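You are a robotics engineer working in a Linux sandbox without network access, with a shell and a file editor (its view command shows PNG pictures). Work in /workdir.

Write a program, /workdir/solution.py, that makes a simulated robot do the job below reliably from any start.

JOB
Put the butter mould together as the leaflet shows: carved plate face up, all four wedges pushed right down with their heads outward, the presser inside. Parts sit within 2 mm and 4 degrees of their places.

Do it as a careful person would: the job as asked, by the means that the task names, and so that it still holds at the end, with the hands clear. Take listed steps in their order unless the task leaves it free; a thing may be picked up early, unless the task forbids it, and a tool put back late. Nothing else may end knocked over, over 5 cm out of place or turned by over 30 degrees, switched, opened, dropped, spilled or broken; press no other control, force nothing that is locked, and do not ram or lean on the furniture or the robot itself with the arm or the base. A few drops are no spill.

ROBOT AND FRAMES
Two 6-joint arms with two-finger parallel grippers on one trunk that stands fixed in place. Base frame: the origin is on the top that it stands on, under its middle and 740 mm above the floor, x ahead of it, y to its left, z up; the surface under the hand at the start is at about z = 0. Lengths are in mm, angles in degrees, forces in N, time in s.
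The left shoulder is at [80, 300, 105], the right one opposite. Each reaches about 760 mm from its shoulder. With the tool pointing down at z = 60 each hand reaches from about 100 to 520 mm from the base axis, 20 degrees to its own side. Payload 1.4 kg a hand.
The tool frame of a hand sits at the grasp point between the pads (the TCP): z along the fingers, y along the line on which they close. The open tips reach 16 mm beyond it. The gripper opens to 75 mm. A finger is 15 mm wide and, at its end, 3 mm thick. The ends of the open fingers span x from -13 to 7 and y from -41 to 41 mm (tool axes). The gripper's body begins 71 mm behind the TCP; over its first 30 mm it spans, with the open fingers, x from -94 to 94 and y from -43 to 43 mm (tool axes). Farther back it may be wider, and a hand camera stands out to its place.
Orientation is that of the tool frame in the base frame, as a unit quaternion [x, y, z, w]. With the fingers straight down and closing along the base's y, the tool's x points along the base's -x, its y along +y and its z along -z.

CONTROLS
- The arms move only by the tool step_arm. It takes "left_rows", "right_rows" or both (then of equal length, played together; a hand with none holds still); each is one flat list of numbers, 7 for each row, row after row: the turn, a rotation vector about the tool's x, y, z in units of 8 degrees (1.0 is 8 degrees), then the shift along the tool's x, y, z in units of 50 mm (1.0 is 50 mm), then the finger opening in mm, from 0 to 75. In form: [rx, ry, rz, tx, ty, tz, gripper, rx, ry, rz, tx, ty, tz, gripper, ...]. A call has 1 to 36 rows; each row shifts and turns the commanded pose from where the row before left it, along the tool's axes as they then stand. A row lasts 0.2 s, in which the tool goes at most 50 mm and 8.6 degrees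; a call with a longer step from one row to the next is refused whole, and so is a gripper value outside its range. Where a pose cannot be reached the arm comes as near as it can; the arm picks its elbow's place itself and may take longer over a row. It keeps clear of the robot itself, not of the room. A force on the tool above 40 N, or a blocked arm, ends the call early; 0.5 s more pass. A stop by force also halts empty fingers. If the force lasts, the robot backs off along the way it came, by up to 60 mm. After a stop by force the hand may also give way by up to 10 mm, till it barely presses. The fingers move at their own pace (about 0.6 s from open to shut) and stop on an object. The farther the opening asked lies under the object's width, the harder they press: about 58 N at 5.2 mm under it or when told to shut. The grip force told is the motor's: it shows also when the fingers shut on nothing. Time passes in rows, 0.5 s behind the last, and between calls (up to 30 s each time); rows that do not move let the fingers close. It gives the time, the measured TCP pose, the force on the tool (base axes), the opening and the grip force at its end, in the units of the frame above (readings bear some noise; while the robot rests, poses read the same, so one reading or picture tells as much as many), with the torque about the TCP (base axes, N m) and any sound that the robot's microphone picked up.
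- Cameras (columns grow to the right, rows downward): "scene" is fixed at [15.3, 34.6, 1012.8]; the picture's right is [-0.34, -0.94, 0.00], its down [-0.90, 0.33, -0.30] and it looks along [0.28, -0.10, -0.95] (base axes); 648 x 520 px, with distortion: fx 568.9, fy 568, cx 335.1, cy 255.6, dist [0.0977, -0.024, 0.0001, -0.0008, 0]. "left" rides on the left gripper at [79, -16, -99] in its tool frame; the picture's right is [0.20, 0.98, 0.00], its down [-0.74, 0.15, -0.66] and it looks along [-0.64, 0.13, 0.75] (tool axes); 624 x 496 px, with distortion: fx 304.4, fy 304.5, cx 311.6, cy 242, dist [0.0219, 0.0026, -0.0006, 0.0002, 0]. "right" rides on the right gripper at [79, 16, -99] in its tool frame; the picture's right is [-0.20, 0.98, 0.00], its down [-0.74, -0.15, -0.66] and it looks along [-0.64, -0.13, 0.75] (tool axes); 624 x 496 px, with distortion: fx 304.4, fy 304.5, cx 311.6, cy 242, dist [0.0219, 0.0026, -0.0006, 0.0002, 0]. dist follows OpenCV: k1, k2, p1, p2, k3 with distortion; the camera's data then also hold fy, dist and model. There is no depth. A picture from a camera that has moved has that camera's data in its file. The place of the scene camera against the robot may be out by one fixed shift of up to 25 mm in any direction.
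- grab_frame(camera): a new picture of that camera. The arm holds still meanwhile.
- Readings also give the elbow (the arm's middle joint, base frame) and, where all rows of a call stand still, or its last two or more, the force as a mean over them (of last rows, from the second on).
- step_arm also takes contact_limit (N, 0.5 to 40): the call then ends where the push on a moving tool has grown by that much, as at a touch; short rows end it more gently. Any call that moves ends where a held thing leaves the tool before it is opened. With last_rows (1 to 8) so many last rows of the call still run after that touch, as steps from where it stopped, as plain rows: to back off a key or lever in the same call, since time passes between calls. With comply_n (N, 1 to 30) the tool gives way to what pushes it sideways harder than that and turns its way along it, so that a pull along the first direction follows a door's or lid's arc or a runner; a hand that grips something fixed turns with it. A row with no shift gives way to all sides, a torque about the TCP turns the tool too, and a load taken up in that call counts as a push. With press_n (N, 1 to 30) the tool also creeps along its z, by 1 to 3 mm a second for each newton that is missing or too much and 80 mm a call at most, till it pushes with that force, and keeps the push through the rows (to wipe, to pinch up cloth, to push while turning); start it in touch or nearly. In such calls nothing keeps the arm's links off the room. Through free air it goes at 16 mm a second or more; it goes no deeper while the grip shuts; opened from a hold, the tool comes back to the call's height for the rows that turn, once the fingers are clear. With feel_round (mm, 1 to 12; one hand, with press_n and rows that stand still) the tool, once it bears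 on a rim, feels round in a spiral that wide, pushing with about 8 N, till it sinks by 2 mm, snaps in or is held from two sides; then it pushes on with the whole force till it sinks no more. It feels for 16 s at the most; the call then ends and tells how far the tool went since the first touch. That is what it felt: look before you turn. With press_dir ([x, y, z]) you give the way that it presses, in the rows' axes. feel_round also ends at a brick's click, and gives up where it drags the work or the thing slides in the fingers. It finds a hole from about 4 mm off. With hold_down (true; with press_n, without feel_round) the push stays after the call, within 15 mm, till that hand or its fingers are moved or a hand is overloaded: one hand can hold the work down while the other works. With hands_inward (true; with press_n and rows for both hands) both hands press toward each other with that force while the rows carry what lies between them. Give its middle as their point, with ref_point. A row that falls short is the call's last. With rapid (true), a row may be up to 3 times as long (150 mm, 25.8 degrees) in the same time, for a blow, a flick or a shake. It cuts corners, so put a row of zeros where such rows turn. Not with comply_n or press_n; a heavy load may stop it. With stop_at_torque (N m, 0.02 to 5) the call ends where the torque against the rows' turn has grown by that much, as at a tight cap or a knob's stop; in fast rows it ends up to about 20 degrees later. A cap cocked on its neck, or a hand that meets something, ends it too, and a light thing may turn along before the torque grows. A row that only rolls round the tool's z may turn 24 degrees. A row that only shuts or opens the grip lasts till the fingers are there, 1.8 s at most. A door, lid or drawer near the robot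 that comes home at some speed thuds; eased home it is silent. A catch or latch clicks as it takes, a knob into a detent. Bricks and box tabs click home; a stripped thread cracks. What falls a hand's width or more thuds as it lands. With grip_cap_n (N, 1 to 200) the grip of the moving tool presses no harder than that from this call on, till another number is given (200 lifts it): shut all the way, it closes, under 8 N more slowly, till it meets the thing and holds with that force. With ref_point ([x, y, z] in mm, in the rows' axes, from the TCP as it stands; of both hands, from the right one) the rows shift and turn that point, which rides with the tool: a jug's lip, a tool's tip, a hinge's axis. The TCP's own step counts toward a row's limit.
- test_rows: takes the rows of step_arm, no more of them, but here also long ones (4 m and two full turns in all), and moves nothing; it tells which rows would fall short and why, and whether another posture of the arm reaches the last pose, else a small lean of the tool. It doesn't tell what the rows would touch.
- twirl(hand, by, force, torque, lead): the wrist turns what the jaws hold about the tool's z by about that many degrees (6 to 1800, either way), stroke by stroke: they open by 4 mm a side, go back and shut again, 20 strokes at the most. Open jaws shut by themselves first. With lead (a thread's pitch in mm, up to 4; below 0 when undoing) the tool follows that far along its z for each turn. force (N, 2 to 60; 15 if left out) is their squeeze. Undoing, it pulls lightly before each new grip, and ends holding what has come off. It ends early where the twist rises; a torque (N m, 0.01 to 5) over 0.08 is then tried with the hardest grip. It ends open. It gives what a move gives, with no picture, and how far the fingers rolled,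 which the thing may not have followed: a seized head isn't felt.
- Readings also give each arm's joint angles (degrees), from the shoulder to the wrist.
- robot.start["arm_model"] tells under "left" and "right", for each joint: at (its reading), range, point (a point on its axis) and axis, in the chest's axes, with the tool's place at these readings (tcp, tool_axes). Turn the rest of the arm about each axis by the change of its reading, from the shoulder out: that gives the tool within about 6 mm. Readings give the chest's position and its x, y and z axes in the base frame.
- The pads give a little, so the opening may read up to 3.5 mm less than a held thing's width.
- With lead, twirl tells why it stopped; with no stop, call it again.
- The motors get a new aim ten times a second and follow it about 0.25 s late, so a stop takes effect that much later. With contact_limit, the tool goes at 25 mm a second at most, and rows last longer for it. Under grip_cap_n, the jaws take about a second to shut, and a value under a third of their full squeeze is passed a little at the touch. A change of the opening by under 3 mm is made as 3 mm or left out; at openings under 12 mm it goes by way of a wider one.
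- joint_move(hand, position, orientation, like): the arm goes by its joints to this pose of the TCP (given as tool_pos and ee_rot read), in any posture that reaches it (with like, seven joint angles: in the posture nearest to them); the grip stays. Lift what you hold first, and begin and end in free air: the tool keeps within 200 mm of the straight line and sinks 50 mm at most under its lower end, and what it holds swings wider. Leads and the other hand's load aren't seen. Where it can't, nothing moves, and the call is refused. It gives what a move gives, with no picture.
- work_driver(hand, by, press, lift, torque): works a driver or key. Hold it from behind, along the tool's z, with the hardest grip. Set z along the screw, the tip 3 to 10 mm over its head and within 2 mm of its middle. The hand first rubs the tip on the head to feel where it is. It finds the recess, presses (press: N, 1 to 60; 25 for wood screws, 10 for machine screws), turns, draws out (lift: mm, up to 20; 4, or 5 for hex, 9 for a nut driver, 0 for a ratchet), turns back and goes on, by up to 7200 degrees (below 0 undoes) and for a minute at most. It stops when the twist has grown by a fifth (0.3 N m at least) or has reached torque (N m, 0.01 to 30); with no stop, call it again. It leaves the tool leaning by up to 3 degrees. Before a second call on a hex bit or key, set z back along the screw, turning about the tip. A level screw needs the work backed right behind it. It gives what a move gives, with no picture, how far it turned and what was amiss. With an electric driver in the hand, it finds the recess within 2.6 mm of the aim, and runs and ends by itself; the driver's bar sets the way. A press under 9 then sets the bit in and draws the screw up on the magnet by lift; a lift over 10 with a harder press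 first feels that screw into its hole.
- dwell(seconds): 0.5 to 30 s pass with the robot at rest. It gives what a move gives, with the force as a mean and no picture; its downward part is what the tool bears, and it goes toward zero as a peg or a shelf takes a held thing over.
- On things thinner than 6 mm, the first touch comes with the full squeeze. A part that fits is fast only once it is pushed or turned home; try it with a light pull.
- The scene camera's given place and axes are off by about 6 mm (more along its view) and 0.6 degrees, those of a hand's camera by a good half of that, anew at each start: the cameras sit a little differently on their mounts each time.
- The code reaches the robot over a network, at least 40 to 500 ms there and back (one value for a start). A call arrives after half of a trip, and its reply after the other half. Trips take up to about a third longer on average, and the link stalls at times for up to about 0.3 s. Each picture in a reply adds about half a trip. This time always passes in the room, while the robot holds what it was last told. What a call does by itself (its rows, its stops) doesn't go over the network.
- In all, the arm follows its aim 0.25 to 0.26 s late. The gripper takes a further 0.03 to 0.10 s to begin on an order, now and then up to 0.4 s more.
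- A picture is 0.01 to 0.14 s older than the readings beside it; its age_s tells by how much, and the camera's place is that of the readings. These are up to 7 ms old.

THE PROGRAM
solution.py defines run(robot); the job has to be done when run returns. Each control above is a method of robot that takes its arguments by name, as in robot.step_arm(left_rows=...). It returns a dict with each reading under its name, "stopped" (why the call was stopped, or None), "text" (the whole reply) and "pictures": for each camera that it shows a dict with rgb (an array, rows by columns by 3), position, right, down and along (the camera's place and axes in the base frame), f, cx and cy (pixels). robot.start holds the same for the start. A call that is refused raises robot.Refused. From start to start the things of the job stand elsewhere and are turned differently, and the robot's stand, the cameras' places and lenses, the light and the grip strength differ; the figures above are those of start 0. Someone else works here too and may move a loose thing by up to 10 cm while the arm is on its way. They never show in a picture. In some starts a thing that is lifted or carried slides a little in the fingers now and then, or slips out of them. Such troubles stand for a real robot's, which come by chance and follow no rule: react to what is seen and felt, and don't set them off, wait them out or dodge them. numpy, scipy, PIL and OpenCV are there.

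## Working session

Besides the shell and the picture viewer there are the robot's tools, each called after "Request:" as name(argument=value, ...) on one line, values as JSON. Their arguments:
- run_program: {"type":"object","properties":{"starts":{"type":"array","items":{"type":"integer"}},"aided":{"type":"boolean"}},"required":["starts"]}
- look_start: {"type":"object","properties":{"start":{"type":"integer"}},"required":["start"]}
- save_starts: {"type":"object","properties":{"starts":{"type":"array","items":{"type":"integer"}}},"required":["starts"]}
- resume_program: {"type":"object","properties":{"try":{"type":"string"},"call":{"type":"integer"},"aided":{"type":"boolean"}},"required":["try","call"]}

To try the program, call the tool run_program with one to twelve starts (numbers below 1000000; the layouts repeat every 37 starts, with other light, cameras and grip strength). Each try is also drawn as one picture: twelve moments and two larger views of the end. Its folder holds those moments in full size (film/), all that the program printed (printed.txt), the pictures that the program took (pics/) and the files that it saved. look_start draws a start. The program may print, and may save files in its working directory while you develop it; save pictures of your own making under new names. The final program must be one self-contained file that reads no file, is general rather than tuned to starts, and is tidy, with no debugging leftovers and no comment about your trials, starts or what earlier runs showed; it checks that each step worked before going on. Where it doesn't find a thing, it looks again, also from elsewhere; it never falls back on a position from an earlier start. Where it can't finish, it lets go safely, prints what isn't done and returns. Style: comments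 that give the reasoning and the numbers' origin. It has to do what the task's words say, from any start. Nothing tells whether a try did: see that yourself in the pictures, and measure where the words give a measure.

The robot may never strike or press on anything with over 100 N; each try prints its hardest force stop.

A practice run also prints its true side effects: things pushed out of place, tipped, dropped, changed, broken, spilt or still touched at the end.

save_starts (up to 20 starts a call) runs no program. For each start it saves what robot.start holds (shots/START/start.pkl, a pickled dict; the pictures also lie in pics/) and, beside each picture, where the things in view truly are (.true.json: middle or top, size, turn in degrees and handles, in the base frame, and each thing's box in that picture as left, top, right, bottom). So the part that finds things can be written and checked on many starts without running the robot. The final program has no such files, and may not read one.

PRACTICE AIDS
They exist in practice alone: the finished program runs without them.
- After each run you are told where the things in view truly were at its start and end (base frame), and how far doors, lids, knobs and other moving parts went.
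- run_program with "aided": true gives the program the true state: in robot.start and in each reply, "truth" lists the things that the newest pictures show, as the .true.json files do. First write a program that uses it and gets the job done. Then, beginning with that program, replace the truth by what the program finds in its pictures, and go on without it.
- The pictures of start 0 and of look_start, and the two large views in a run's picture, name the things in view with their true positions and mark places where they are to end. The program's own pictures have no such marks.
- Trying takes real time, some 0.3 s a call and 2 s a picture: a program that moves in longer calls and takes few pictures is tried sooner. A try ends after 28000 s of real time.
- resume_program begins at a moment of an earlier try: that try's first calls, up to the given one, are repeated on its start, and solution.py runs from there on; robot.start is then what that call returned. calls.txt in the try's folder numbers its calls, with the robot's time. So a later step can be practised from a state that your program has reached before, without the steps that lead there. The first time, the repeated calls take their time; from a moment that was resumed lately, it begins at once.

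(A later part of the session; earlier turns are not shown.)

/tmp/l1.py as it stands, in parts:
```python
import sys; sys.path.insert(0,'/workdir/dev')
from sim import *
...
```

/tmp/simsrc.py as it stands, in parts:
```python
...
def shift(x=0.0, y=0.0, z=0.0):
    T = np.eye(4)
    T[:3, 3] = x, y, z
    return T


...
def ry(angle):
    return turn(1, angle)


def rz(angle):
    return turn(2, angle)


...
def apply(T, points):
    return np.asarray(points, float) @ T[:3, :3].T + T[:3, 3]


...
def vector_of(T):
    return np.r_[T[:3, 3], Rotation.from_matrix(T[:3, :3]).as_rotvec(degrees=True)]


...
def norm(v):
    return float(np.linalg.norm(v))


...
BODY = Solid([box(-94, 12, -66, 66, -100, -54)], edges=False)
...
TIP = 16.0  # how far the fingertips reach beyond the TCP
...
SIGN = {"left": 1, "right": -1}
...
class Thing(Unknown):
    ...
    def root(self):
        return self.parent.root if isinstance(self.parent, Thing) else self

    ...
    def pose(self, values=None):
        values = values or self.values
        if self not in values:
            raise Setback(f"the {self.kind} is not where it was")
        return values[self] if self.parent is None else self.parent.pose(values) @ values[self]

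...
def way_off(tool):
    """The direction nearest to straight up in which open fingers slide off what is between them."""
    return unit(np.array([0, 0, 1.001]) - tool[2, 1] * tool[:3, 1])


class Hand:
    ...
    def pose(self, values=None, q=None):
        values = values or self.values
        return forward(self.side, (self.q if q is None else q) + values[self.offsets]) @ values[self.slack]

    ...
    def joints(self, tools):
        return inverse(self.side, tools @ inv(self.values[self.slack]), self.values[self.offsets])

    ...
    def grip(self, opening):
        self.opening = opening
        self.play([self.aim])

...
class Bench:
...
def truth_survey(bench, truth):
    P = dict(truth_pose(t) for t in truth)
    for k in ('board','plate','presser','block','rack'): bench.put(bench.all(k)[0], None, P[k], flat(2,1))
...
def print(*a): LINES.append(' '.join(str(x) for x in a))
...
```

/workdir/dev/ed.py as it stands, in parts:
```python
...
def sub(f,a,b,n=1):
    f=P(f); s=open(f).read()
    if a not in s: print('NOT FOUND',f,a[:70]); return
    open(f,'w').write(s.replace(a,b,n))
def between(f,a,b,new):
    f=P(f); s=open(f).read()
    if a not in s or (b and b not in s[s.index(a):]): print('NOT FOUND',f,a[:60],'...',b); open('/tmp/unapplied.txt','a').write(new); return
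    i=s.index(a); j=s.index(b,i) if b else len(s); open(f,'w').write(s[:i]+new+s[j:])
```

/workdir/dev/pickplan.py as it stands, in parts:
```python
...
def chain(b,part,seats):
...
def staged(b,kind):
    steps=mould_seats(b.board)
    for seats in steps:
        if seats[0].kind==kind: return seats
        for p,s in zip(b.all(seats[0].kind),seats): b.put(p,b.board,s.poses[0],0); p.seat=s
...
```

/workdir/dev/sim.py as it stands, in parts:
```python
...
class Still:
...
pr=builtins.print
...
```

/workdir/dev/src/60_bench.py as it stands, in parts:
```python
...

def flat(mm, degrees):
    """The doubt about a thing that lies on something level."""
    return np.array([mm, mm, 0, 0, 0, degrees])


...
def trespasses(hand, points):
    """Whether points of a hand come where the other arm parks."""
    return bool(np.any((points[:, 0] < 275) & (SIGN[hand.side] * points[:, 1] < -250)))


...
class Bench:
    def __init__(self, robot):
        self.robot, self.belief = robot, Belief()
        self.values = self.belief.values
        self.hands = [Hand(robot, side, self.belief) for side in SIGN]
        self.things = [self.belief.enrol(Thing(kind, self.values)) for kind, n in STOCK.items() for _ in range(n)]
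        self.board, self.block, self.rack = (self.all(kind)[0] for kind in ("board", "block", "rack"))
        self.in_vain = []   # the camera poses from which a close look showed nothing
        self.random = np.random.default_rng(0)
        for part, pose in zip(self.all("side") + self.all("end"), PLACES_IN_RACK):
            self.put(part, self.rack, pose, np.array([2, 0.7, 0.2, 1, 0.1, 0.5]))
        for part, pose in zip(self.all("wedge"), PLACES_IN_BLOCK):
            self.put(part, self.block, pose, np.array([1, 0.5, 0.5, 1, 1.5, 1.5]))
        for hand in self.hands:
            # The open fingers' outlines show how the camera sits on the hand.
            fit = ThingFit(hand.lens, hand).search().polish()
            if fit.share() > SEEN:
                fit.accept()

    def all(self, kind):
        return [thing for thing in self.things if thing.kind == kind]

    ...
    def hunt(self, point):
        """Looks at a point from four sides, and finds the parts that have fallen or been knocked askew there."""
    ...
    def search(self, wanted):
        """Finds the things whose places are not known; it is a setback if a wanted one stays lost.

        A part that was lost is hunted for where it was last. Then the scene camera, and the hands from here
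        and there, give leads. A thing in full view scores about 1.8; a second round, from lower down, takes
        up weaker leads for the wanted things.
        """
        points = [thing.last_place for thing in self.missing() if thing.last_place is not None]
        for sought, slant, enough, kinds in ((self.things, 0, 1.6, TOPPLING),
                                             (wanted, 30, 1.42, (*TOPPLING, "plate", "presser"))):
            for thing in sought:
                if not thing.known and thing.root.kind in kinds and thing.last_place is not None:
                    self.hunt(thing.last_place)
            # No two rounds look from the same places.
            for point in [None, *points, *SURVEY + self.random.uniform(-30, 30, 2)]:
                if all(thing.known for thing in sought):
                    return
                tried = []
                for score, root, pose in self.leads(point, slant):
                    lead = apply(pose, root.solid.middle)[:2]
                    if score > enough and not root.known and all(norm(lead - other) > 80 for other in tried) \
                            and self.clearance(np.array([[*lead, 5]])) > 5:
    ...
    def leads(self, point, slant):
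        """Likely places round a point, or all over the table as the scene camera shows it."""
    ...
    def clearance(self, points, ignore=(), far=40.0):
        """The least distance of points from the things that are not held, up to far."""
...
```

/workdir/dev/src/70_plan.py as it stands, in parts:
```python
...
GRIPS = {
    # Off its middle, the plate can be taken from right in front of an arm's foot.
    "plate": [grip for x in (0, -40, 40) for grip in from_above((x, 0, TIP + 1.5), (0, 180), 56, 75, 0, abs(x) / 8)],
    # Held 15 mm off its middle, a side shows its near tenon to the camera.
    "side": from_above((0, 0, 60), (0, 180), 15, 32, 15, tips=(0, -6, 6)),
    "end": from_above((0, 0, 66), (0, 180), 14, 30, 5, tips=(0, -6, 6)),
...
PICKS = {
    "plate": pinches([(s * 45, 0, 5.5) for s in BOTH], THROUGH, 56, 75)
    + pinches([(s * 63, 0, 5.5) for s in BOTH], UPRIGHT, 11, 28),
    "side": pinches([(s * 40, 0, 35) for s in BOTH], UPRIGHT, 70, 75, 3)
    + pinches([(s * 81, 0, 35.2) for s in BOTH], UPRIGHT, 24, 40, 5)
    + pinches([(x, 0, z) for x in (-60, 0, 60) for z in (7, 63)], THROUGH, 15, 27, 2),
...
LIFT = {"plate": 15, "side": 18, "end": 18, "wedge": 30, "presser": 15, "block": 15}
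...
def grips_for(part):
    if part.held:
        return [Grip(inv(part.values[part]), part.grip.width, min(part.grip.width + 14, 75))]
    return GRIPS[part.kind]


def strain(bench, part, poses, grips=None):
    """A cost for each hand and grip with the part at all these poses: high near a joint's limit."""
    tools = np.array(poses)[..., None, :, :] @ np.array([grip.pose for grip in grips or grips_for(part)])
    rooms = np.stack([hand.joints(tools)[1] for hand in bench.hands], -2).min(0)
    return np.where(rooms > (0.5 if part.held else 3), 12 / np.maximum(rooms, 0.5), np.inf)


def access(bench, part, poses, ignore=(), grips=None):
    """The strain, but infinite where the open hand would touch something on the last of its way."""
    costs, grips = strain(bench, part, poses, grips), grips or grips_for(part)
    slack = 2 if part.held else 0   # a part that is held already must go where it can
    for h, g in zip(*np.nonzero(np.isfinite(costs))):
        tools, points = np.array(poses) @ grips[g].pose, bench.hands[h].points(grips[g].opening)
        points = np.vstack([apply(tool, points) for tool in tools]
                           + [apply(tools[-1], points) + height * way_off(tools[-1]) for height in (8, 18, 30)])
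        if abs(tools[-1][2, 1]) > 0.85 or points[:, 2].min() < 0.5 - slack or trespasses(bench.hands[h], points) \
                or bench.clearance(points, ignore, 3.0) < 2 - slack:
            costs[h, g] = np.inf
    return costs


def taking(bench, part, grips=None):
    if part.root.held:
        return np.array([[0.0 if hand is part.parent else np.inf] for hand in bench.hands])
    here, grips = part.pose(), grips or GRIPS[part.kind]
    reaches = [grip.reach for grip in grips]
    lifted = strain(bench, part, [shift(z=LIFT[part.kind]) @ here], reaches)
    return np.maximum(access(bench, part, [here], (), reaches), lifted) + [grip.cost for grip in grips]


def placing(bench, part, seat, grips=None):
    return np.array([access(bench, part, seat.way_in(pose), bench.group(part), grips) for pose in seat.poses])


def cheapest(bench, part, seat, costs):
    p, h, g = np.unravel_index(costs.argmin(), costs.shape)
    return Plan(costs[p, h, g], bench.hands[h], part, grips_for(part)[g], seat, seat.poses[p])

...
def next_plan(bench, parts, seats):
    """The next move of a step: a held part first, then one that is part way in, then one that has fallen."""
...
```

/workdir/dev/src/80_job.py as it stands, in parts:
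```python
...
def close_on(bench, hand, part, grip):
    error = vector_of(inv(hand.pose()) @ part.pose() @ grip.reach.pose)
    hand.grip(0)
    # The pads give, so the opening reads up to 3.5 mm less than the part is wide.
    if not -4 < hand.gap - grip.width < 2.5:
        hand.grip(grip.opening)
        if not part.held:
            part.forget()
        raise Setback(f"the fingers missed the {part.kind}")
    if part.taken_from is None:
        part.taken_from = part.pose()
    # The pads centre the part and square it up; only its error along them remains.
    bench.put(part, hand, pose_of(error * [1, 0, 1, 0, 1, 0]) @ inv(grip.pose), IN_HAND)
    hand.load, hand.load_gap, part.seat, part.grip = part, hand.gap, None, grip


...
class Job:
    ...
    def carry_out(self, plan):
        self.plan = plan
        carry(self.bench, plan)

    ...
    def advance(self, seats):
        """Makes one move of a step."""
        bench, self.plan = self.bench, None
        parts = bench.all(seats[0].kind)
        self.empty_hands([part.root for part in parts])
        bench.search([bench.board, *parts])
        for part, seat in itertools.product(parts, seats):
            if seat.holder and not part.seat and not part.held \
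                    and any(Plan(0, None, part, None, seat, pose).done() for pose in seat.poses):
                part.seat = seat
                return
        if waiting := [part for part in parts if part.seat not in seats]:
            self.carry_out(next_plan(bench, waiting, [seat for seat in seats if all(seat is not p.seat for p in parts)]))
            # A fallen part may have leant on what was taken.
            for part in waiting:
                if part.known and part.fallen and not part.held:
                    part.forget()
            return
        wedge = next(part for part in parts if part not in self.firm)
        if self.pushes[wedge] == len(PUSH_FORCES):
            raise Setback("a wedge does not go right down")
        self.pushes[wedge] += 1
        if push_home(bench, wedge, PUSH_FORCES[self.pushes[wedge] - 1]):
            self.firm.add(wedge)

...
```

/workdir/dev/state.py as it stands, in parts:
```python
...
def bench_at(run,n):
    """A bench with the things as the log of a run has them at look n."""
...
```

```bash
cd /workdir; cat > /tmp/e.py <<'EOF'
import sys; sys.path.insert(0,'/workdir/dev')
from ed import *
sub('80_job.py','''            self.carry_out(next_plan(bench, waiting, [seat for seat in seats if all(seat is not p.seat for p in parts)]))
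''','''            free = [seat for seat in seats if all(seat is not part.seat for part in parts)]
            self.carry_out(next_plan(bench, waiting, free))
''')
sub('60_bench.py','''        self.random = np.random''','''        self.missed = []    # where the hand's body was when its fingers missed a part
        self.random = np.random''')
sub('80_job.py','''        hand.grip(grip.opening)
        if not part.held:
''','''        hand.grip(grip.opening)
        bench.missed.append(apply(hand.pose(), BODY.middle))
        if not part.held:
''')
between('70_plan.py','def access(','def placing(','''def access(bench, part, poses, ignore=(), grips=None):
    """The strain, but infinite where the open hand would touch something on the last of its way."""
    costs, grips = strain(bench, part, poses, grips), grips or grips_for(part)
    slack = 2 if part.held else 0   # a part that is held already must go where it can
    for h, g in zip(*np.nonzero(np.isfinite(costs))):
        tools, points = np.array(poses) @ grips[g].pose, bench.hands[h].points(grips[g].opening)
        points = np.vstack([apply(tool, points) for tool in tools]
                           + [apply(tools[-1], points) + height * way_off(tools[-1]) for height in (8, 18, 30)])
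        if abs(tools[-1][2, 1]) > 0.96 or points[:, 2].min() < 0.5 - slack or trespasses(bench.hands[h], points):
            costs[h, g] = np.inf
            continue
        gap = bench.clearance(points, ignore, 3.0) + slack
        # A narrow gap, or one finger nearly under the other, is a last resort.
        costs[h, g] += np.inf if gap < 1 else 30 * (gap < 2) + 30 * (abs(tools[-1][2, 1]) > 0.85)
    return costs


def taking(bench, part, grips=None):
    if part.root.held:
        return np.array([[0.0 if hand is part.parent else np.inf] for hand in bench.hands])
    here, grips = part.pose(), grips or GRIPS[part.kind]
    reaches = [grip.reach for grip in grips]
    lifted = strain(bench, part, [shift(z=LIFT[part.kind]) @ here], reaches)
    # A grip that has missed is not soon tried again in the same way.
    bodies = np.array([apply(here @ grip.pose, BODY.middle) for grip in grips])
    misses = sum(np.linalg.norm(bodies - body, axis=1) < 50 for body in bench.missed)
    return np.maximum(access(bench, part, [here], (), reaches), lifted) + [grip.cost for grip in grips] + 8 * misses


''')
EOF
python3 /tmp/e.py; python3 dev/build.py debug; cat dev/sim.py | head -80; cat dev/pickplan.py; cat /tmp/l1.py
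```

```text
"""Loads src (+debug helpers) and sets up a bench from a saved layout, no robot."""
import sys,pickle,glob,numpy as np
g={}
src=''.join(open(f).read()+'\n' for f in sorted(glob.glob('/workdir/dev/src/*.py')))
if 'def run(' not in src: src+='def run(robot): pass\n'
open('/tmp/simsrc.py','w').write(src+open('/workdir/dev/debug.py').read())
exec(compile(open('/tmp/simsrc.py').read(),'/tmp/simsrc.py','exec'),globals())
LAY=pickle.load(open('/workdir/dev/layouts.pkl','rb'))
class Still:
    def __init__(s,S): s.start=pickle.load(open(f'/workdir/shots/{S}/start.pkl','rb'))
def bench_for(S):
    b=Bench(Still(S)); truth_survey(b,LAY[S%37]); return b
import builtins, os
pr=builtins.print
def load_run(d):
    """[(log entry, View)] of a run, one for each picture."""
    log=pickle.load(open(d+'/log.pkl','rb')); files=[f for f in sorted(glob.glob(d+'/pics/*.png')) if not os.path.basename(f).startswith('000') and 'scene' not in f]
    out=[];calls=[]
    for L in log:
        key=(L['side'],tuple(L['pic']['position']))
        if not calls or calls[-1]!=(key,L['call']): calls.append((key,L['call']))
        L['file']=files[len(calls)-1] if len(calls)<=len(files) else None
    return log
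def view_of(L): return View(dict(L['pic'],rgb=cv2.imread(L['file'])[:,:,::-1]))
import sys; sys.path.insert(0,'/workdir/dev')
from hunt_lib import *
def chain(b,part,seats):
    parts=b.all(part.kind); out=[]
    for k in range(5):
        t0=time.time()
        try: p=next_plan(b,[q for q in parts if q.seat not in seats],[s for s in seats if all(q.seat is not s for q in parts)])
        except Setback as e: out.append('FAIL %s %.0fs'%(e,time.time()-t0)); break
        lean=lambda T: np.degrees(np.arccos(-T[2,2])); dt=' %.0fs'%(time.time()-t0)
        if isinstance(p,Handover): out.append('HO>%s w%d c%.0f leans %d/%d'%(p.hand.side[0],p.grip.width,p.cost,lean(p.pose@p.part.grip.pose),lean(p.pose@p.grip.pose))+dt)
        elif not p.seat: out.append('PICK %s w%d lean%d c%.0f'%(p.hand.side[0],p.grip.width,lean(p.part.pose()@p.grip.pose),p.cost)+dt)
        else:
            out.append('%s %s w%d lean%d c%.0f'%('SEAT' if p.seat.holder else 'TABLE '+p.part.kind,p.hand.side[0],p.grip.width,lean(p.pose@p.grip.pose),p.cost)+dt)
            b.put(p.part,p.seat.holder,p.pose,0); p.part.seat=p.seat
            if p.seat.holder: break
            continue
        b.put(p.part,p.hand,inv(p.grip.pose),0); p.part.grip=p.grip
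    return ' | '.join(out)
def staged(b,kind):
    steps=mould_seats(b.board)
    for seats in steps:
        if seats[0].kind==kind: return seats
        for p,s in zip(b.all(seats[0].kind),seats): b.put(p,b.board,s.poses[0],0); p.seat=s
if __name__=='__main__':
  if sys.argv[1]=='drops':
    for S,n in eval(sys.argv[2]):
        D,b,r=load_drop(S,n); shots=[]; part=b.things[D['index']]; part.last_place=D['site']
        for t in b.things:
            if t.parent: t.home=(t.parent,b.values[t])
        for side,gap,pic,truth in D['pics']:
            h=b.hands[side=='right']; h.gap=gap; r.next=pic; v=h.picture(); b.look(h,view=v,patient=True); shots.append(Shot(v,h.camera(),h.gripper()))
        b.sort_out(shots,D['site']); seats=staged(b,part.kind)
        for q in b.all(part.kind):
            if q.parent is b.board:
                q.seat=min(seats,key=lambda s:norm((s.poses[0]-b.values[q])[:3,3]))
        pr(S,n,part.kind,[l for l in LINES if 'LAID' in l],'\n    ',chain(b,part,seats),flush=True); LINES.clear()
  else:
    rng=np.random.default_rng(int(sys.argv[2]))
    for k in range(int(sys.argv[3])):
        S=rng.choice([s for s in range(37) if s!=1]); kind=sys.argv[1] if sys.argv[1]!='any' else rng.choice(['side','end','wedge','wedge']); b=bench_for(S); seats=staged(b,kind); part=b.all(kind)[rng.integers(2)]; p0=part.pose()[:2,3]
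        while True:
            T=shift(*(p0+rng.normal(0,60,2)))@rz(rng.uniform(0,360))@RESTS[kind][rng.integers(1,len(RESTS[kind]))]; P=apply(T,part.solid.points)
            if b.clearance(P,[part])>2 and P[:,0].max()<540: break
        b.put(part,None,T,0); pr(S,kind,apply(T,part.solid.middle)[:2].round(),chain(b,part,seats),flush=True)
import sys; sys.path.insert(0,'/workdir/dev')
from sim import *
from pickplan import chain, staged
L=list(LAY[1]); L.append(dict(name='drying rack',centre=[761,63,10],foot_top_z=[0,20],yaw=-86.))
b=Bench(Still(1)); truth_survey(b,L)
steps=mould_seats(b.board)
for seats in steps:
    for k in range(len(seats)):
        pr(seats[0].kind, chain(b,b.all(seats[0].kind)[0],seats),flush=True)
pr([t for t in LAY[1] if 'leaflet' in t['name']])
```

```bash
cd /workdir; cat > /tmp/e.py <<'EOF'
import sys; sys.path.insert(0,'/workdir/dev')
from ed import *
between('70_plan.py','def access(','def taking(','''def access(bench, part, poses, ignore=(), grips=None):
    """The strain, but infinite where the open hand would touch something on the last of its way."""
    costs, grips = strain(bench, part, poses, grips), grips or grips_for(part)
    slack = 2 if part.held else 0   # a part that is held already must go where it can
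    # For a fallen part, a narrow gap or one finger nearly under the other will do as a last resort.
    awkward = 30 if grips[0] in PICKS[part.kind] else np.inf
    for h, g in zip(*np.nonzero(np.isfinite(costs))):
        tools, points = np.array(poses) @ grips[g].pose, bench.hands[h].points(grips[g].opening)
        points = np.vstack([apply(tool, points) for tool in tools]
                           + [apply(tools[-1], points) + height * way_off(tools[-1]) for height in (8, 18, 30)])
        tilt = abs(tools[-1][2, 1])
        if tilt > 0.96 or points[:, 2].min() < 0.5 - slack or trespasses(bench.hands[h], points) \\
                or (gap := bench.clearance(points, ignore, 3.0) + slack) < 1:
            costs[h, g] = np.inf
        elif tilt > 0.85 or gap < 2:
            costs[h, g] += awkward
    return costs


''')
EOF
python3 /tmp/e.py; cat > /tmp/c.py <<'EOF'
import sys; sys.path.insert(0,'/workdir/dev')
from state import *
from pickplan import chain
b,hand,steps=bench_at('024_start6',len(pickle.load(open('/workdir/runs/024_start6/log.pkl','rb')))-1)
for part in b.all('end'):
    if not part.known or part.seat: continue
    pr(chain(b,part,steps[2]))
EOF
python3 /tmp/c.py
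```

```text
PICK l w14 lean67 c36 6s | HO>r w14 c3 leans 95/69 0s | SEAT r w14 lean10 c1 0s
```

```bash
cd /workdir; cat > /tmp/e.py <<'EOF'
import sys; sys.path.insert(0,'/workdir/dev')
from ed import *
sub('60_bench.py','''            for thing in sought:
                if not thing.known and thing.root.kind in kinds and thing.last_place is not None:
                    self.hunt(thing.last_place)
''','''            for thing, step in itertools.product(sought, BOUNCES):
                if not thing.known and thing.root.kind in kinds and thing.last_place is not None:
                    self.hunt(thing.last_place + step)
''')
sub('60_bench.py','''        A part that was lost is hunted for where it was last. Then the scene camera, and the hands from here
        and there, give leads. A thing in full view scores about 1.8; a second round, from lower down, takes
        up weaker leads for the wanted things.''','''        A part that was lost is hunted for round where it was last. Then the scene camera, and the hands from
        here and there, give leads. A thing in full view scores about 1.8; a second round, from lower down,
        takes up weaker leads for the wanted things.''')
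sub('60_bench.py','''

def flat(''','''# A part that falls may bounce farther than one hunt reaches.
BOUNCES = [(0, 0), (0, 120), (0, -120), (-100, 0), (100, 0)]


def flat(''')
EOF
python3 /tmp/e.py; sed -n 1,26p dev/src/60_bench.py; cat dev/src/37_space.py dev/src/35_woodmap.py; python3 /tmp/l1.py
```

```text
# ---------------------------------------------------------------------------
# The bench: two hands, the things, looking at them and getting past them
# ---------------------------------------------------------------------------

STOCK = {"board": 1, "plate": 1, "side": 2, "end": 2, "wedge": 4, "presser": 1, "block": 1, "rack": 1}
PARKED = np.array([40.0, -30.0, 95.0, 85.0, 0.0, 0.0])  # folded over its foot and swung aside (left arm)
# The leaflet and the walls stand beyond the work, so no hand swings about farther out than this.
AHEAD, ASIDE = 490.0, 640.0
# Shares of a thing's edges that are found where they are expected. A right
# pose gives about 0.85, and a wrong one seldom more than 0.4.
SURE, GOOD, FAIR, SEEN = 0.9, 0.72, 0.65, 0.58
# More doubt to try where a thing may have been nudged, sit askew on its seat, or have slid between the pads.
NUDGED = [np.array([8, 8, 0, 0, 0, 3])]
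ASKEW = [np.array([4, 4, 6, 5, 5, 4])]
SLID = [np.array([3, 0.3, 3, 0.5, 4, 0.5]), np.array([10, 0.5, 10, 1, 15, 1])]
# The fingers fill a picture's lower middle, so what is looked at goes above or beside them (degrees, cost).
AIMS = [(21, 0, 0), (14, 25, 6), (14, -25, 6), (28, 0, 12)]
# First what the parked arms hide from the scene camera, then the middle of the work space, then all round it.
SURVEY = [(280, 400), (280, -400), (330, 0), (420, 250), (420, -250), (280, 600), (260, -560), (540, 0), (160, 0),
          (500, 450), (480, -450), (720, 0)]
# A part that falls may bounce farther than one hunt reaches.
BOUNCES = [(0, 0), (0, 120), (0, -120), (-100, 0), (100, 0)]


def flat(mm, degrees):

# ---------------------------------------------------------------------------
# Finding a part that has fallen and may lie in any way, from several pictures
# ---------------------------------------------------------------------------


class Shot:
    """A picture, with the poses of its camera and of the gripper in front of it."""

    def __init__(self, view, camera, gripper):
        self.view, self.camera, self.gripper = view, camera, gripper


class StereoFit(Fit):
    """The fit of a solid, from about 4 mm off this pose, to all shots; the things around it may hide it."""

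    def __init__(self, shots, solid, pose, around):
        half = np.ptp(solid.corners, axis=0) / 2
        doubt = np.r_[4, 4, 4, np.degrees(4 / np.sqrt(half @ half - half ** 2))]
        others = [thing.pose() for thing in around]
        self.pose_at = lambda x: pose @ shift(*solid.middle) @ pose_of(x[:6] * doubt) @ shift(*-solid.middle)

        def poses_of(x):
            # Each camera's place is known to about 1 mm.
            return [inv(shift(*slack) @ shot.camera) @ [self.pose_at(x), *others, *shot.gripper]
                    for shot, slack in zip(shots, x[6:].reshape(-1, 3))]

        items = [Item(solid), *(Item(thing.solid, False) for thing in around), *GRIPPER_ITEMS]
        super().__init__([shot.view for shot in shots], items, poses_of, 6 + 3 * len(shots))
        self.search(5, 600).polish()
        self.pose, self.share = self.pose_at(self.x), self.found[0] / max(self.count[0], 1)
        self.merit = 2 * self.found[0] - self.count[0]


class EdgeSpace:
    """For each cell of space round a point, and each direction: how well the shots agree on an unexplained edge."""

    CELL, REACH, HEIGHT = 3.5, 140.0, 115.0
    SLOPES = 12   # of a line in a picture
    # Forty directions, spread evenly over a half sphere by the golden angle.
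    DIRECTIONS = np.array([(np.sqrt(1 - z * z) * np.cos(2.4 * k), np.sqrt(1 - z * z) * np.sin(2.4 * k), z)
                           for k, z in enumerate(np.linspace(0.0125, 0.9875, 40))])

    def __init__(self, shots, around, point, reddish):
        span = np.arange(-self.REACH, self.REACH, self.CELL)
        z, x, y = np.meshgrid(np.arange(0, self.HEIGHT, self.CELL), point[0] + span, point[1] + span, indexing="ij")
        self.cells, self.strides = np.c_[x.ravel(), y.ravel(), z.ravel()], np.array([len(span), 1, len(span) ** 2])
        self.up = unit(np.mean([unit(shot.camera[:3, 3] - (*point, 30)) for shot in shots], 0))
        votes, witnesses = np.zeros((len(self.DIRECTIONS), len(self.cells)), np.float32), np.zeros(len(self.cells))
        for shot in shots:
            view, eye = shot.view, inv(shot.camera)
            wood, hidden = self._wood(shot, reddish)
            nearness, points = self._nearness(shot, around), apply(eye, self.cells)
            pixels = view.project(points)
            u, v = np.clip(np.rint(pixels).astype(int), 0, (view.width - 1, view.height - 1)).T
            seen = view.shows(pixels) & ~hidden[v, u]
            witnesses += seen
            near = np.flatnonzero(seen & wood[v, u])
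            for row, direction in zip(votes, self.DIRECTIONS @ eye[:3, :3].T):
                run = direction[:2] - points[near, :2] * direction[2] / points[near, 2:]
                slope = np.rint(np.arctan2(run[:, 1], run[:, 0]) * self.SLOPES / np.pi).astype(int) % self.SLOPES
                row[near] += nearness[slope, v[near], u[near]]
        self.votes = (255 * (votes / np.maximum(witnesses, 0.5 + len(shots) / 2)) ** 2).astype(np.uint16)

    @staticmethod
    def _wood(shot, reddish):
        """Where a shot shows wood or its border, and where the gripper is in the way."""
        view = shot.view
        rays = view.rays(np.dstack(np.meshgrid(np.arange(view.width), np.arange(view.height))).reshape(-1, 2))
        hidden = np.any([np.isfinite(solid.first_hit(inv(T)[:3, 3], rays @ T[:3, :3], 2.0))
                         for solid, T in zip(GRIPPER, inv(shot.camera) @ shot.gripper)], 0).reshape(view.height, -1)
        top = ~hidden & (view.warmth < np.percentile(view.warmth[~hidden], 35))
        wood = view.warmth > view.warmth[top].mean() + 0.1
        if reddish:
            # Against the top, log(red * blue / green ** 2) is about 0.16 on a wedge and -0.1 on the pale wood.
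            redness = np.log(cv2.GaussianBlur(view.rgb, (0, 0), 1.0) + 6) @ (1, -2, 1)
            wood &= redness > redness[top].mean() + 0.03
        return cv2.dilate(np.uint8(wood), np.ones((9, 9))) > 0, hidden

    def _nearness(self, shot, around):
        """For each slope, a picture of how near an edge is that none of the things around explains."""
        # Steps of brightness count by their ratio, so that shade and sun are alike.
        soft = 1000 * np.log(cv2.GaussianBlur(shot.view.rgb, (0, 0), 0.8) + 15)
        dx, dy = (cv2.Sobel(soft, cv2.CV_32F, *order, scale=1 / 8) for order in ((1, 0), (0, 1)))
        edge = cv2.Canny(np.int16(dx), np.int16(dy), 15, 28, L2gradient=True)
        xx, xy, yy = (cv2.GaussianBlur((a * b).sum(-1), (0, 0), 1.2) for a, b in ((dx, dx), (dx, dy), (dy, dy)))
        slope = 0.5 * np.arctan2(2 * xy, xx - yy) + np.pi / 2
        if around:
            known = Edges(shot.view, [Item(thing.solid) for thing in around],
                          [inv(shot.camera) @ thing.pose() for thing in around], 1)
            for pixel, run in zip(known.pixels, known.normals[:, ::-1] * (2, -2)):
                cv2.line(edge, np.int32(pixel - run), np.int32(pixel + run), 0, 2)
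        others = [np.uint8((edge == 0) | (np.abs(np.sin(slope - angle)) > 0.4))
                  for angle in np.arange(self.SLOPES) * np.pi / self.SLOPES]
        return np.exp(-(np.array([cv2.distanceTransform(layer, cv2.DIST_L2, 3) for layer in others]) / 4) ** 2)

    def poses(self, solid):
        """For many turns of a solid, the pose in which its upper edges collect the most votes; the best first."""
        random, size = np.random.default_rng(0), len(self.cells)
        sharp = random.permutation(np.flatnonzero(solid.bend > 35))
        points, faces = solid.points[sharp] - solid.middle, np.array([solid.face_a[sharp], solid.face_b[sharp]])
        margin = int((solid.radius / self.CELL + 2) * self.strides.sum())
        votes, found = np.pad(self.votes, ((0, 0), (margin, margin))), []
        # So many random turns come within about 6 degrees of any turn.
        for R in Rotation.from_quat(random.standard_normal((12000, 4))).as_matrix():
            chosen = np.flatnonzero((faces @ (self.up @ R)).max(0) > 0.3)[:60]
            starts = margin + np.rint(points[chosen] @ R.T / self.CELL).astype(int) @ self.strides
            rows = np.abs(solid.tangents[sharp[chosen]] @ R.T @ self.DIRECTIONS.T).argmax(1)
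            # A loose part lies on the top or on something, so its lowest corner is under 50 mm.
            lowest = ((solid.corners - solid.middle) @ R[2]).min()
            low, high = (min(max(int((z - lowest) / self.CELL), 0) * self.strides[2], size) for z in (-3, 50))
            if high > low:
                total = np.zeros(high - low, np.uint16)
                for row, start in zip(rows, starts):
                    total += votes[row, start + low:start + high]
                T = shift(*self.cells[low + total.argmax()])
                T[:3, :3] = R
                found.append((total.max() / len(chosen), T @ shift(*-solid.middle)))
        return [T for _, T in sorted(found, key=lambda entry: -entry[0])]


class WoodMap:
    """Where a picture shows wood that no known thing explains, laid out over the table.

    A point inside a thing always shows as wood. Of an upright line beside a
    thing, the foot or the top shows as something else. Both hold from any
    side, so one template for each turn of a thing serves the whole table.
    """

    CELL, MARGIN = 5.0, 165.0  # the margin holds the largest template

    def __init__(self, view, camera, items, poses, low, high):
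        self.view, self.eye, self.levels = view, inv(camera), {}
        self.X, self.Y = np.meshgrid(*[np.arange(a - self.MARGIN, b + self.MARGIN, self.CELL)
                                       for a, b in zip(low, high)])
        self.wanted = (self.X >= low[0]) & (self.X <= high[0]) & (self.Y >= low[1]) & (self.Y <= high[1])
        coarse = np.dstack(np.meshgrid(np.arange(2, view.width, 4), np.arange(2, view.height, 4)))
        rays = view.rays(coarse.reshape(-1, 2))
        hidden = np.zeros((2, len(rays)), np.float32)
        for item, T in zip(items, poses):
            hidden[int(item.wooden)] += np.isfinite(item.solid.first_hit(inv(T)[:3, 3], rays @ T[:3, :3],
                                                                         item.grow + 2))
        by_hand, by_wood = (cv2.resize(np.minimum(layer, 1).reshape(coarse.shape[:2]), (view.width, view.height))
                            for layer in hidden)
        # Against the top, whatever the camera's colour cast, wood is warmer by 0.2, or by 0.1 in
        # glaring sun. The leaflet's paper, round its pictures of wood, is 0.05 warmer and much brighter.
        top = view.on_top(rays) & (hidden.sum(0) == 0)
        top |= not top.any()
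        light = view.rgb.sum(-1)
        warmer = view.warmth - np.percentile(view.warmth[2::4, 2::4].ravel()[top], 35)
        paper = (warmer > 0.025) & (light > 1.35 * np.percentile(light[2::4, 2::4].ravel()[top], 35))
        wood = np.clip((warmer - 0.07) / 0.08, 0, 1) * (1 - by_wood)
        image = np.dstack([wood, (1 - wood) * (1 - 0.6 * paper)])
        self.image = (image + (0.5 - image) * by_hand[..., None]).astype(np.float32)

    def level(self, z):
        """For the points at this height: how surely they show as wood, and as the bare top."""
        if z not in self.levels:
            points = apply(self.eye, np.c_[self.X.ravel(), self.Y.ravel(), np.full(self.X.size, z)])
            pixels = self.view.project(points)
            valid = (self.view.shows(pixels, 0) & (points[:, 2] > 30)).reshape(self.X.shape)
            self.levels[z] = sample(self.image, pixels.reshape(*self.X.shape, 2)) * valid[..., None]
        return self.levels[z]

    def places(self, solids, poses, most):
        """The likeliest places of a group of solids: (score up to 2, pose on the table)."""
        corners = np.vstack([apply(T, solid.corners) for solid, T in zip(solids, poses)])
        top = round(corners[:, 2].max())
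        heights = sorted({3, max(top // 2, 3), max(top - 5, 3)})
        half = int(np.linalg.norm(corners[:, :2], axis=1).max() / self.CELL) + 5
        x, y = np.meshgrid(*[np.arange(-half, half + 1) * self.CELL] * 2)
        inside = np.array([np.min([solid.depth(apply(inv(T), np.dstack([x, y, 0 * x + z])))
                                   for solid, T in zip(solids, poses)], 0) < 0.5 for z in heights], np.float32)
        outline = ConvexHull(corners[:, :2]).equations
        beyond = (np.dstack([x, y]) @ outline[:, :2].T + outline[:, 2]).max(-1)
        ring = ((beyond > 3) & (beyond < 15)).astype(np.float32)
        maps = [self.level(z)[..., 0] for z in heights] + [np.maximum(self.level(0)[..., 1], self.level(top)[..., 1])]
        templates = [*inside / inside.sum(), ring / ring.sum()]
        yaws, scores = np.arange(0, 360, 7.5), []
        for yaw in yaws:
            turned = cv2.getRotationMatrix2D((half, half), -yaw, 1.0)
            scores.append(sum(cv2.filter2D(layer, -1, cv2.warpAffine(template, turned, ring.shape),
                                           borderType=cv2.BORDER_CONSTANT)
                              for layer, template in zip(maps, templates)))
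        scores, found = np.array(scores) * self.wanted, []
        for _ in range(most):
            k, row, column = np.unravel_index(scores.argmax(), scores.shape)
            found.append((scores[k, row, column], shift(self.X[row, column], self.Y[row, column]) @ rz(yaws[k])))
            alike = np.abs((yaws - yaws[k] + 180) % 360 - 180) < 50
            scores[alike, max(row - 10, 0):row + 11, max(column - 10, 0):column + 11] = 0
        return found


def looks_carved(view, pose):
    """Whether the top of a plate, at this pose in the camera's frame, shows the carving's dark lines."""
    points = apply(pose, grid(-42, 42, -22, 22, 11, 11, 2))
    size = int(16 * view.focal[0] / norm(pose[:3, 3])) | 1
    light = view.rgb.sum(-1)
    darker = light / (cv2.morphologyEx(light, cv2.MORPH_CLOSE, np.ones((size, size))) + 1)
    return np.mean(sample(darker, view.project(points)[None]) < 0.82) > 0.12
plate SEAT l w56 lean10 c2 1s
side PICK l w15 lean65 c7 13s | HO>r w15 c3 leans 56/59 0s | SEAT r w15 lean25 c1 0s
side PICK l w15 lean65 c30 3s | HO>r w15 c6 leans 69/67 0s | SEAT r w15 lean40 c2 0s
end FAIL no hand can move the end 5s
end FAIL no hand can move the end 5s
wedge SEAT r w7 lean19 c2 1s
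wedge SEAT r w7 lean35 c5 0s
wedge TABLE block r w44 lean0 c1 2s | SEAT l w20 lean14 c3 0s
wedge SEAT l w20 lean25 c4 0s
presser SEAT l w28 lean29 c4 1s
[{'name': 'butter mould leaflet', 'centre': [575.0, -252.0, 133.0], 'size': [420.0, 193.0, 265.0], 'yaw': -167.0, 'tilt': 0, 'foot_top_z': [0.0, 265.0], 'box': [345, -14, 642, 504]}]
```

Request:
look_start(start=1)

```text
t: 0.0
left_tool_pos: [396.0, 296.3, 133.0]
left_ee_rot: [0.001, 1.0, -0.003, -0.01]
left_wrist_force: [-0.3, 0.2, -0.3]
left_torque: [0.02, 0.0, -0.02]
left_finger_gap: 75.0
left_grasp_force: 0.1
left_joint angles: [0.4, 25.6, 0.0, 71.5, 84.0, 89.7, 0.4]
left_elbow: [194.0, 299.1, 342.8]
right_tool_pos: [379.6, -408.0, 136.4]
right_ee_rot: [-0.002, 1.0, 0.002, 0.008]
right_wrist_force: [-0.5, -0.1, 0.4]
right_torque: [0.0, 0.01, -0.02]
right_finger_gap: 75.0
right_grasp_force: 0.1
right_joint angles: [-16.7, 23.6, 0.0, 73.2, 82.4, 89.6, -16.9]
right_elbow: [179.9, -335.9, 346.9]
chest position: [0.1, -0.0, 104.9]
chest axes: [[1.0, 0.0, 0.0], [0.0, 1.0, 0.0], [0.0, 0.0, 1.0]]
pictures: runs/026_start1/pics/000_scene.png, runs/026_start1/pics/000_right.png, runs/026_start1/pics/000_left.png
```

View /workdir/runs/026_start1/pics/000_scene.png

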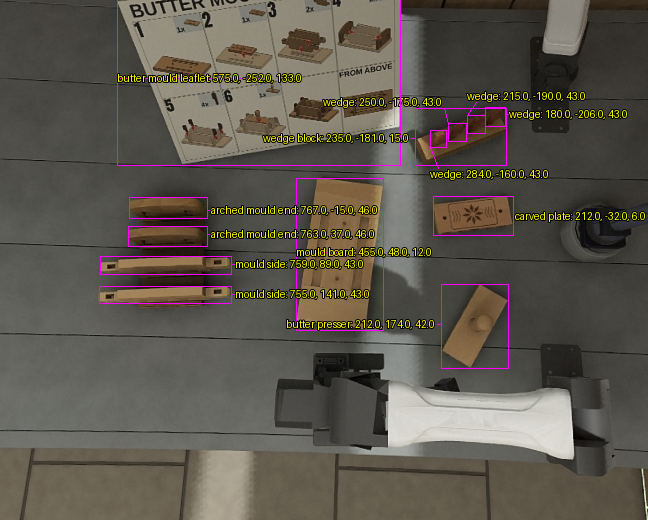

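```bash
cd /workdir; python3 - <<'EOF'
import pickle,numpy as np
LAY=pickle.load(open('dev/layouts.pkl','rb'))
for t in LAY[1]: print(t['name'],t['centre'],t['size'],t['yaw'])
print()
for S in range(37):
    r=[t for t in LAY[S] if 'rack' in t['name']]; l=[t for t in LAY[S] if 'leaflet' in t['name']]
    print(S,[(t['centre'][:2],t['yaw']) for t in r],[(t['centre'][:2],t['size'],t['yaw']) for t in l])
EOF
```

```text
mould board [455.0, 48.0, 12.0] [270.0, 124.0, 24.0] 84.0
carved plate [212.0, -32.0, 6.0] [138.0, 56.0, 11.0] -171.0
mould side [755.0, 141.0, 43.0] [220.0, 15.0, 70.0] -176.0
arched mould end [763.0, 37.0, 46.0] [14.0, 120.0, 76.0] -86.0
wedge [284.0, -160.0, 43.0] [20.0, 7.0, 74.0] -156.0
wedge [250.0, -175.0, 43.0] [20.0, 7.0, 74.0] -156.0
mould side [759.0, 89.0, 43.0] [220.0, 15.0, 70.0] -176.0
arched mould end [767.0, -15.0, 46.0] [14.0, 120.0, 76.0] -86.0
wedge [215.0, -190.0, 43.0] [20.0, 7.0, 74.0] -156.0
wedge [180.0, -206.0, 43.0] [20.0, 7.0, 74.0] -156.0
butter presser [212.0, 174.0, 42.0] [138.0, 56.0, 84.0] -120.0
butter mould leaflet [575.0, -252.0, 133.0] [420.0, 193.0, 265.0] -167.0
wedge block [235.0, -181.0, 15.0] [160.0, 44.0, 30.0] -156.0

0 [([381.0, 212.0], -14.0)] [([670.0, -96.0], [420.0, 193.0, 265.0], -92.0)]
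1 [] [([575.0, -252.0], [420.0, 193.0, 265.0], -167.0)]
2 [([248.0, 460.0], -9.0)] []
3 [([280.0, 477.0], 11.0)] []
4 [([367.0, 258.0], -3.0)] [([643.0, -90.0], [420.0, 193.0, 265.0], -91.0)]
5 [([240.0, 665.0], -11.0)] [([610.0, 429.0], [420.0, 193.0, 265.0], -83.0)]
6 [([436.0, 219.0], -18.0)] [([679.0, 0.0], [420.0, 193.0, 265.0], -92.0)]
7 [([317.0, 487.0], -17.0)] [([627.0, 93.0], [420.0, 193.0, 265.0], -97.0)]
8 [([436.0, 363.0], -31.0)] [([668.0, -14.0], [420.0, 193.0, 265.0], -88.0)]
9 [([314.0, 419.0], 0.0)] []
10 [([271.0, 477.0], 6.0)] []
11 [([297.0, 395.0], 10.0)] [([584.0, 26.0], [420.0, 193.0, 265.0], -91.0)]
12 [([287.0, 540.0], -30.0)] [([678.0, 257.0], [420.0, 193.0, 265.0], -91.0)]
13 [([231.0, 435.0], -18.0)] []
14 [([310.0, 289.0], -28.0)] [([663.0, 30.0], [420.0, 193.0, 265.0], -88.0)]
15 [([402.0, 237.0], -18.0)] [([651.0, -53.0], [420.0, 193.0, 265.0], -82.0)]
16 [([367.0, 267.0], 28.0)] [([583.0, -75.0], [420.0, 193.0, 265.0], -81.0)]
17 [([398.0, 489.0], 32.0)] [([634.0, 75.0], [420.0, 193.0, 265.0], -86.0)]
18 [([329.0, 220.0], -23.0)] [([673.0, 27.0], [420.0, 193.0, 265.0], -89.0)]
19 [([408.0, 225.0], -22.0)] [([587.0, -150.0], [420.0, 193.0, 265.0], -102.0)]
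20 [([286.0, 466.0], -24.0)] []
21 [([331.0, 265.0], -33.0)] [([677.0, -22.0], [420.0, 193.0, 265.0], -84.0)]
22 [([351.0, 238.0], 2.0)] [([641.0, -162.0], [420.0, 193.0, 265.0], -75.0)]
23 [([386.0, 232.0], -7.0)] [([689.0, -50.0], [420.0, 193.0, 265.0], -88.0)]
24 [([421.0, 281.0], 25.0)] [([627.0, -121.0], [420.0, 193.0, 265.0], -94.0)]
25 [([299.0, 332.0], 33.0)] [([655.0, 61.0], [420.0, 193.0, 265.0], -90.0)]
26 [([316.0, 246.0], -22.0)] [([603.0, -87.0], [420.0, 193.0, 265.0], -99.0)]
27 [([394.0, 257.0], -3.0)] [([676.0, -13.0], [420.0, 193.0, 265.0], -86.0)]
28 [([320.0, 354.0], 5.0)] [([667.0, 165.0], [420.0, 193.0, 265.0], -90.0)]
29 [([417.0, 325.0], -31.0)] [([655.0, 3.0], [420.0, 193.0, 265.0], -94.0)]
30 [([430.0, 295.0], -14.0)] [([690.0, -1.0], [420.0, 193.0, 265.0], -92.0)]
31 [([272.0, 333.0], -21.0)] [([652.0, -73.0], [420.0, 193.0, 265.0], -84.0)]
32 [([257.0, 213.0], -16.0)] [([635.0, -72.0], [420.0, 193.0, 265.0], -82.0)]
33 [([368.0, 221.0], -21.0)] [([581.0, -134.0], [420.0, 193.0, 265.0], -84.0)]
34 [([338.0, 288.0], 20.0)] [([586.0, 31.0], [420.0, 193.0, 265.0], -92.0)]
35 [([309.0, 223.0], -11.0)] [([640.0, -26.0], [420.0, 193.0, 265.0], -85.0)]
36 [([294.0, 375.0], -36.0)] [([608.0, 44.0], [420.0, 193.0, 265.0], -89.0)]
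```

```bash
cd /workdir; cat > /tmp/l2.py <<'EOF'
import sys; sys.path.insert(0,'/workdir/dev')
from sim import *
from pickplan import chain, staged
L=list(LAY[1]); L.append(dict(name='drying rack',centre=[761,63,10],foot_top_z=[0,20],yaw=-86.))
b=Bench(Still(1)); truth_survey(b,L)
seats=staged(b,'end')
for part in b.all('end'):
    pr(vector_of(part.pose()))
    out=[]
    for x in (-56,-53,-45,45,53,56):
      for z in (30,45,52,56,60):
        for half in (0,180):
          for angle in range(0,360,2):
            for yaw in (-6,0,6):
              G=shift(x,0,z)@rz(yaw)@rz(half)@ry(angle)@shift(z=-TIP); T=part.pose()@G
              if T[2,2]>0.1 or T[0,2]<0 or T[0,3]>760: continue
              for h in b.hands:
                q,room=h.joints(T)
                if room>0:
                    P=apply(T,h.points(26)); c=min(b.clearance(P,[],10.),P[:,2].min())
                    if c>0: out.append((round(float(room),1),round(c,1),h.side,x,z,yaw,round(np.degrees(np.arccos(-T[2,2]))),q.round()))
    out.sort(key=lambda t:-t[0])
    for side in SIGN:
        for o in [o for o in out if o[2]==side and o[5]==0][:8]: pr('   ',*o)
EOF
python3 /tmp/l2.py
```

```text
[762.81  37.06   8.     0.     0.     4.  ]
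    7.5 2.0 left -56 60 0 68 [-29.  60.  49.   6.  31.  14.]
    6.7 2.0 left -53 60 0 68 [-29.  61.  47.   7.  30.  14.]
    5.7 2.6 left -56 56 0 66 [-29.  62.  45.  11.  30.  15.]
    5.4 5.7 left -56 60 0 66 [-29.  62.  44.  12.  30.  15.]
    4.9 2.6 left -53 56 0 66 [-29.  63.  43.  12.  30.  15.]
    4.6 5.7 left -53 60 0 66 [-29.  63.  42.  13.  30.  15.]
    4.5 2.0 left -45 60 0 68 [-29.  64.  42.   9.  30.  14.]
    3.9 3.2 left -56 52 0 64 [-29.  64.  40.  16.  29.  16.]
    0.1 2.0 right -56 60 0 68 [ 33.  73.  25.  17. -27. -12.]
[766.44 -14.81   8.     0.     0.     4.  ]
    8.0 2.0 right -56 60 0 68 [ 29.  60.  50.   4. -23. -10.]
    7.1 2.0 right -53 60 0 68 [ 28.  61.  48.   4. -22. -10.]
    6.2 2.6 right -56 56 0 66 [ 28.  62.  46.   8. -22. -10.]
    5.9 5.7 right -56 60 0 66 [ 28.  62.  46.   9. -22. -10.]
    5.3 2.6 right -53 56 0 66 [ 28.  63.  44.   9. -22. -10.]
    5.0 5.7 right -53 60 0 66 [ 28.  63.  43.  10. -22. -10.]
    4.7 2.0 right -45 60 0 68 [ 28.  64.  43.   7. -22.  -9.]
    4.3 3.2 right -56 52 0 64 [ 28.  64.  41.  13. -22. -11.]
```

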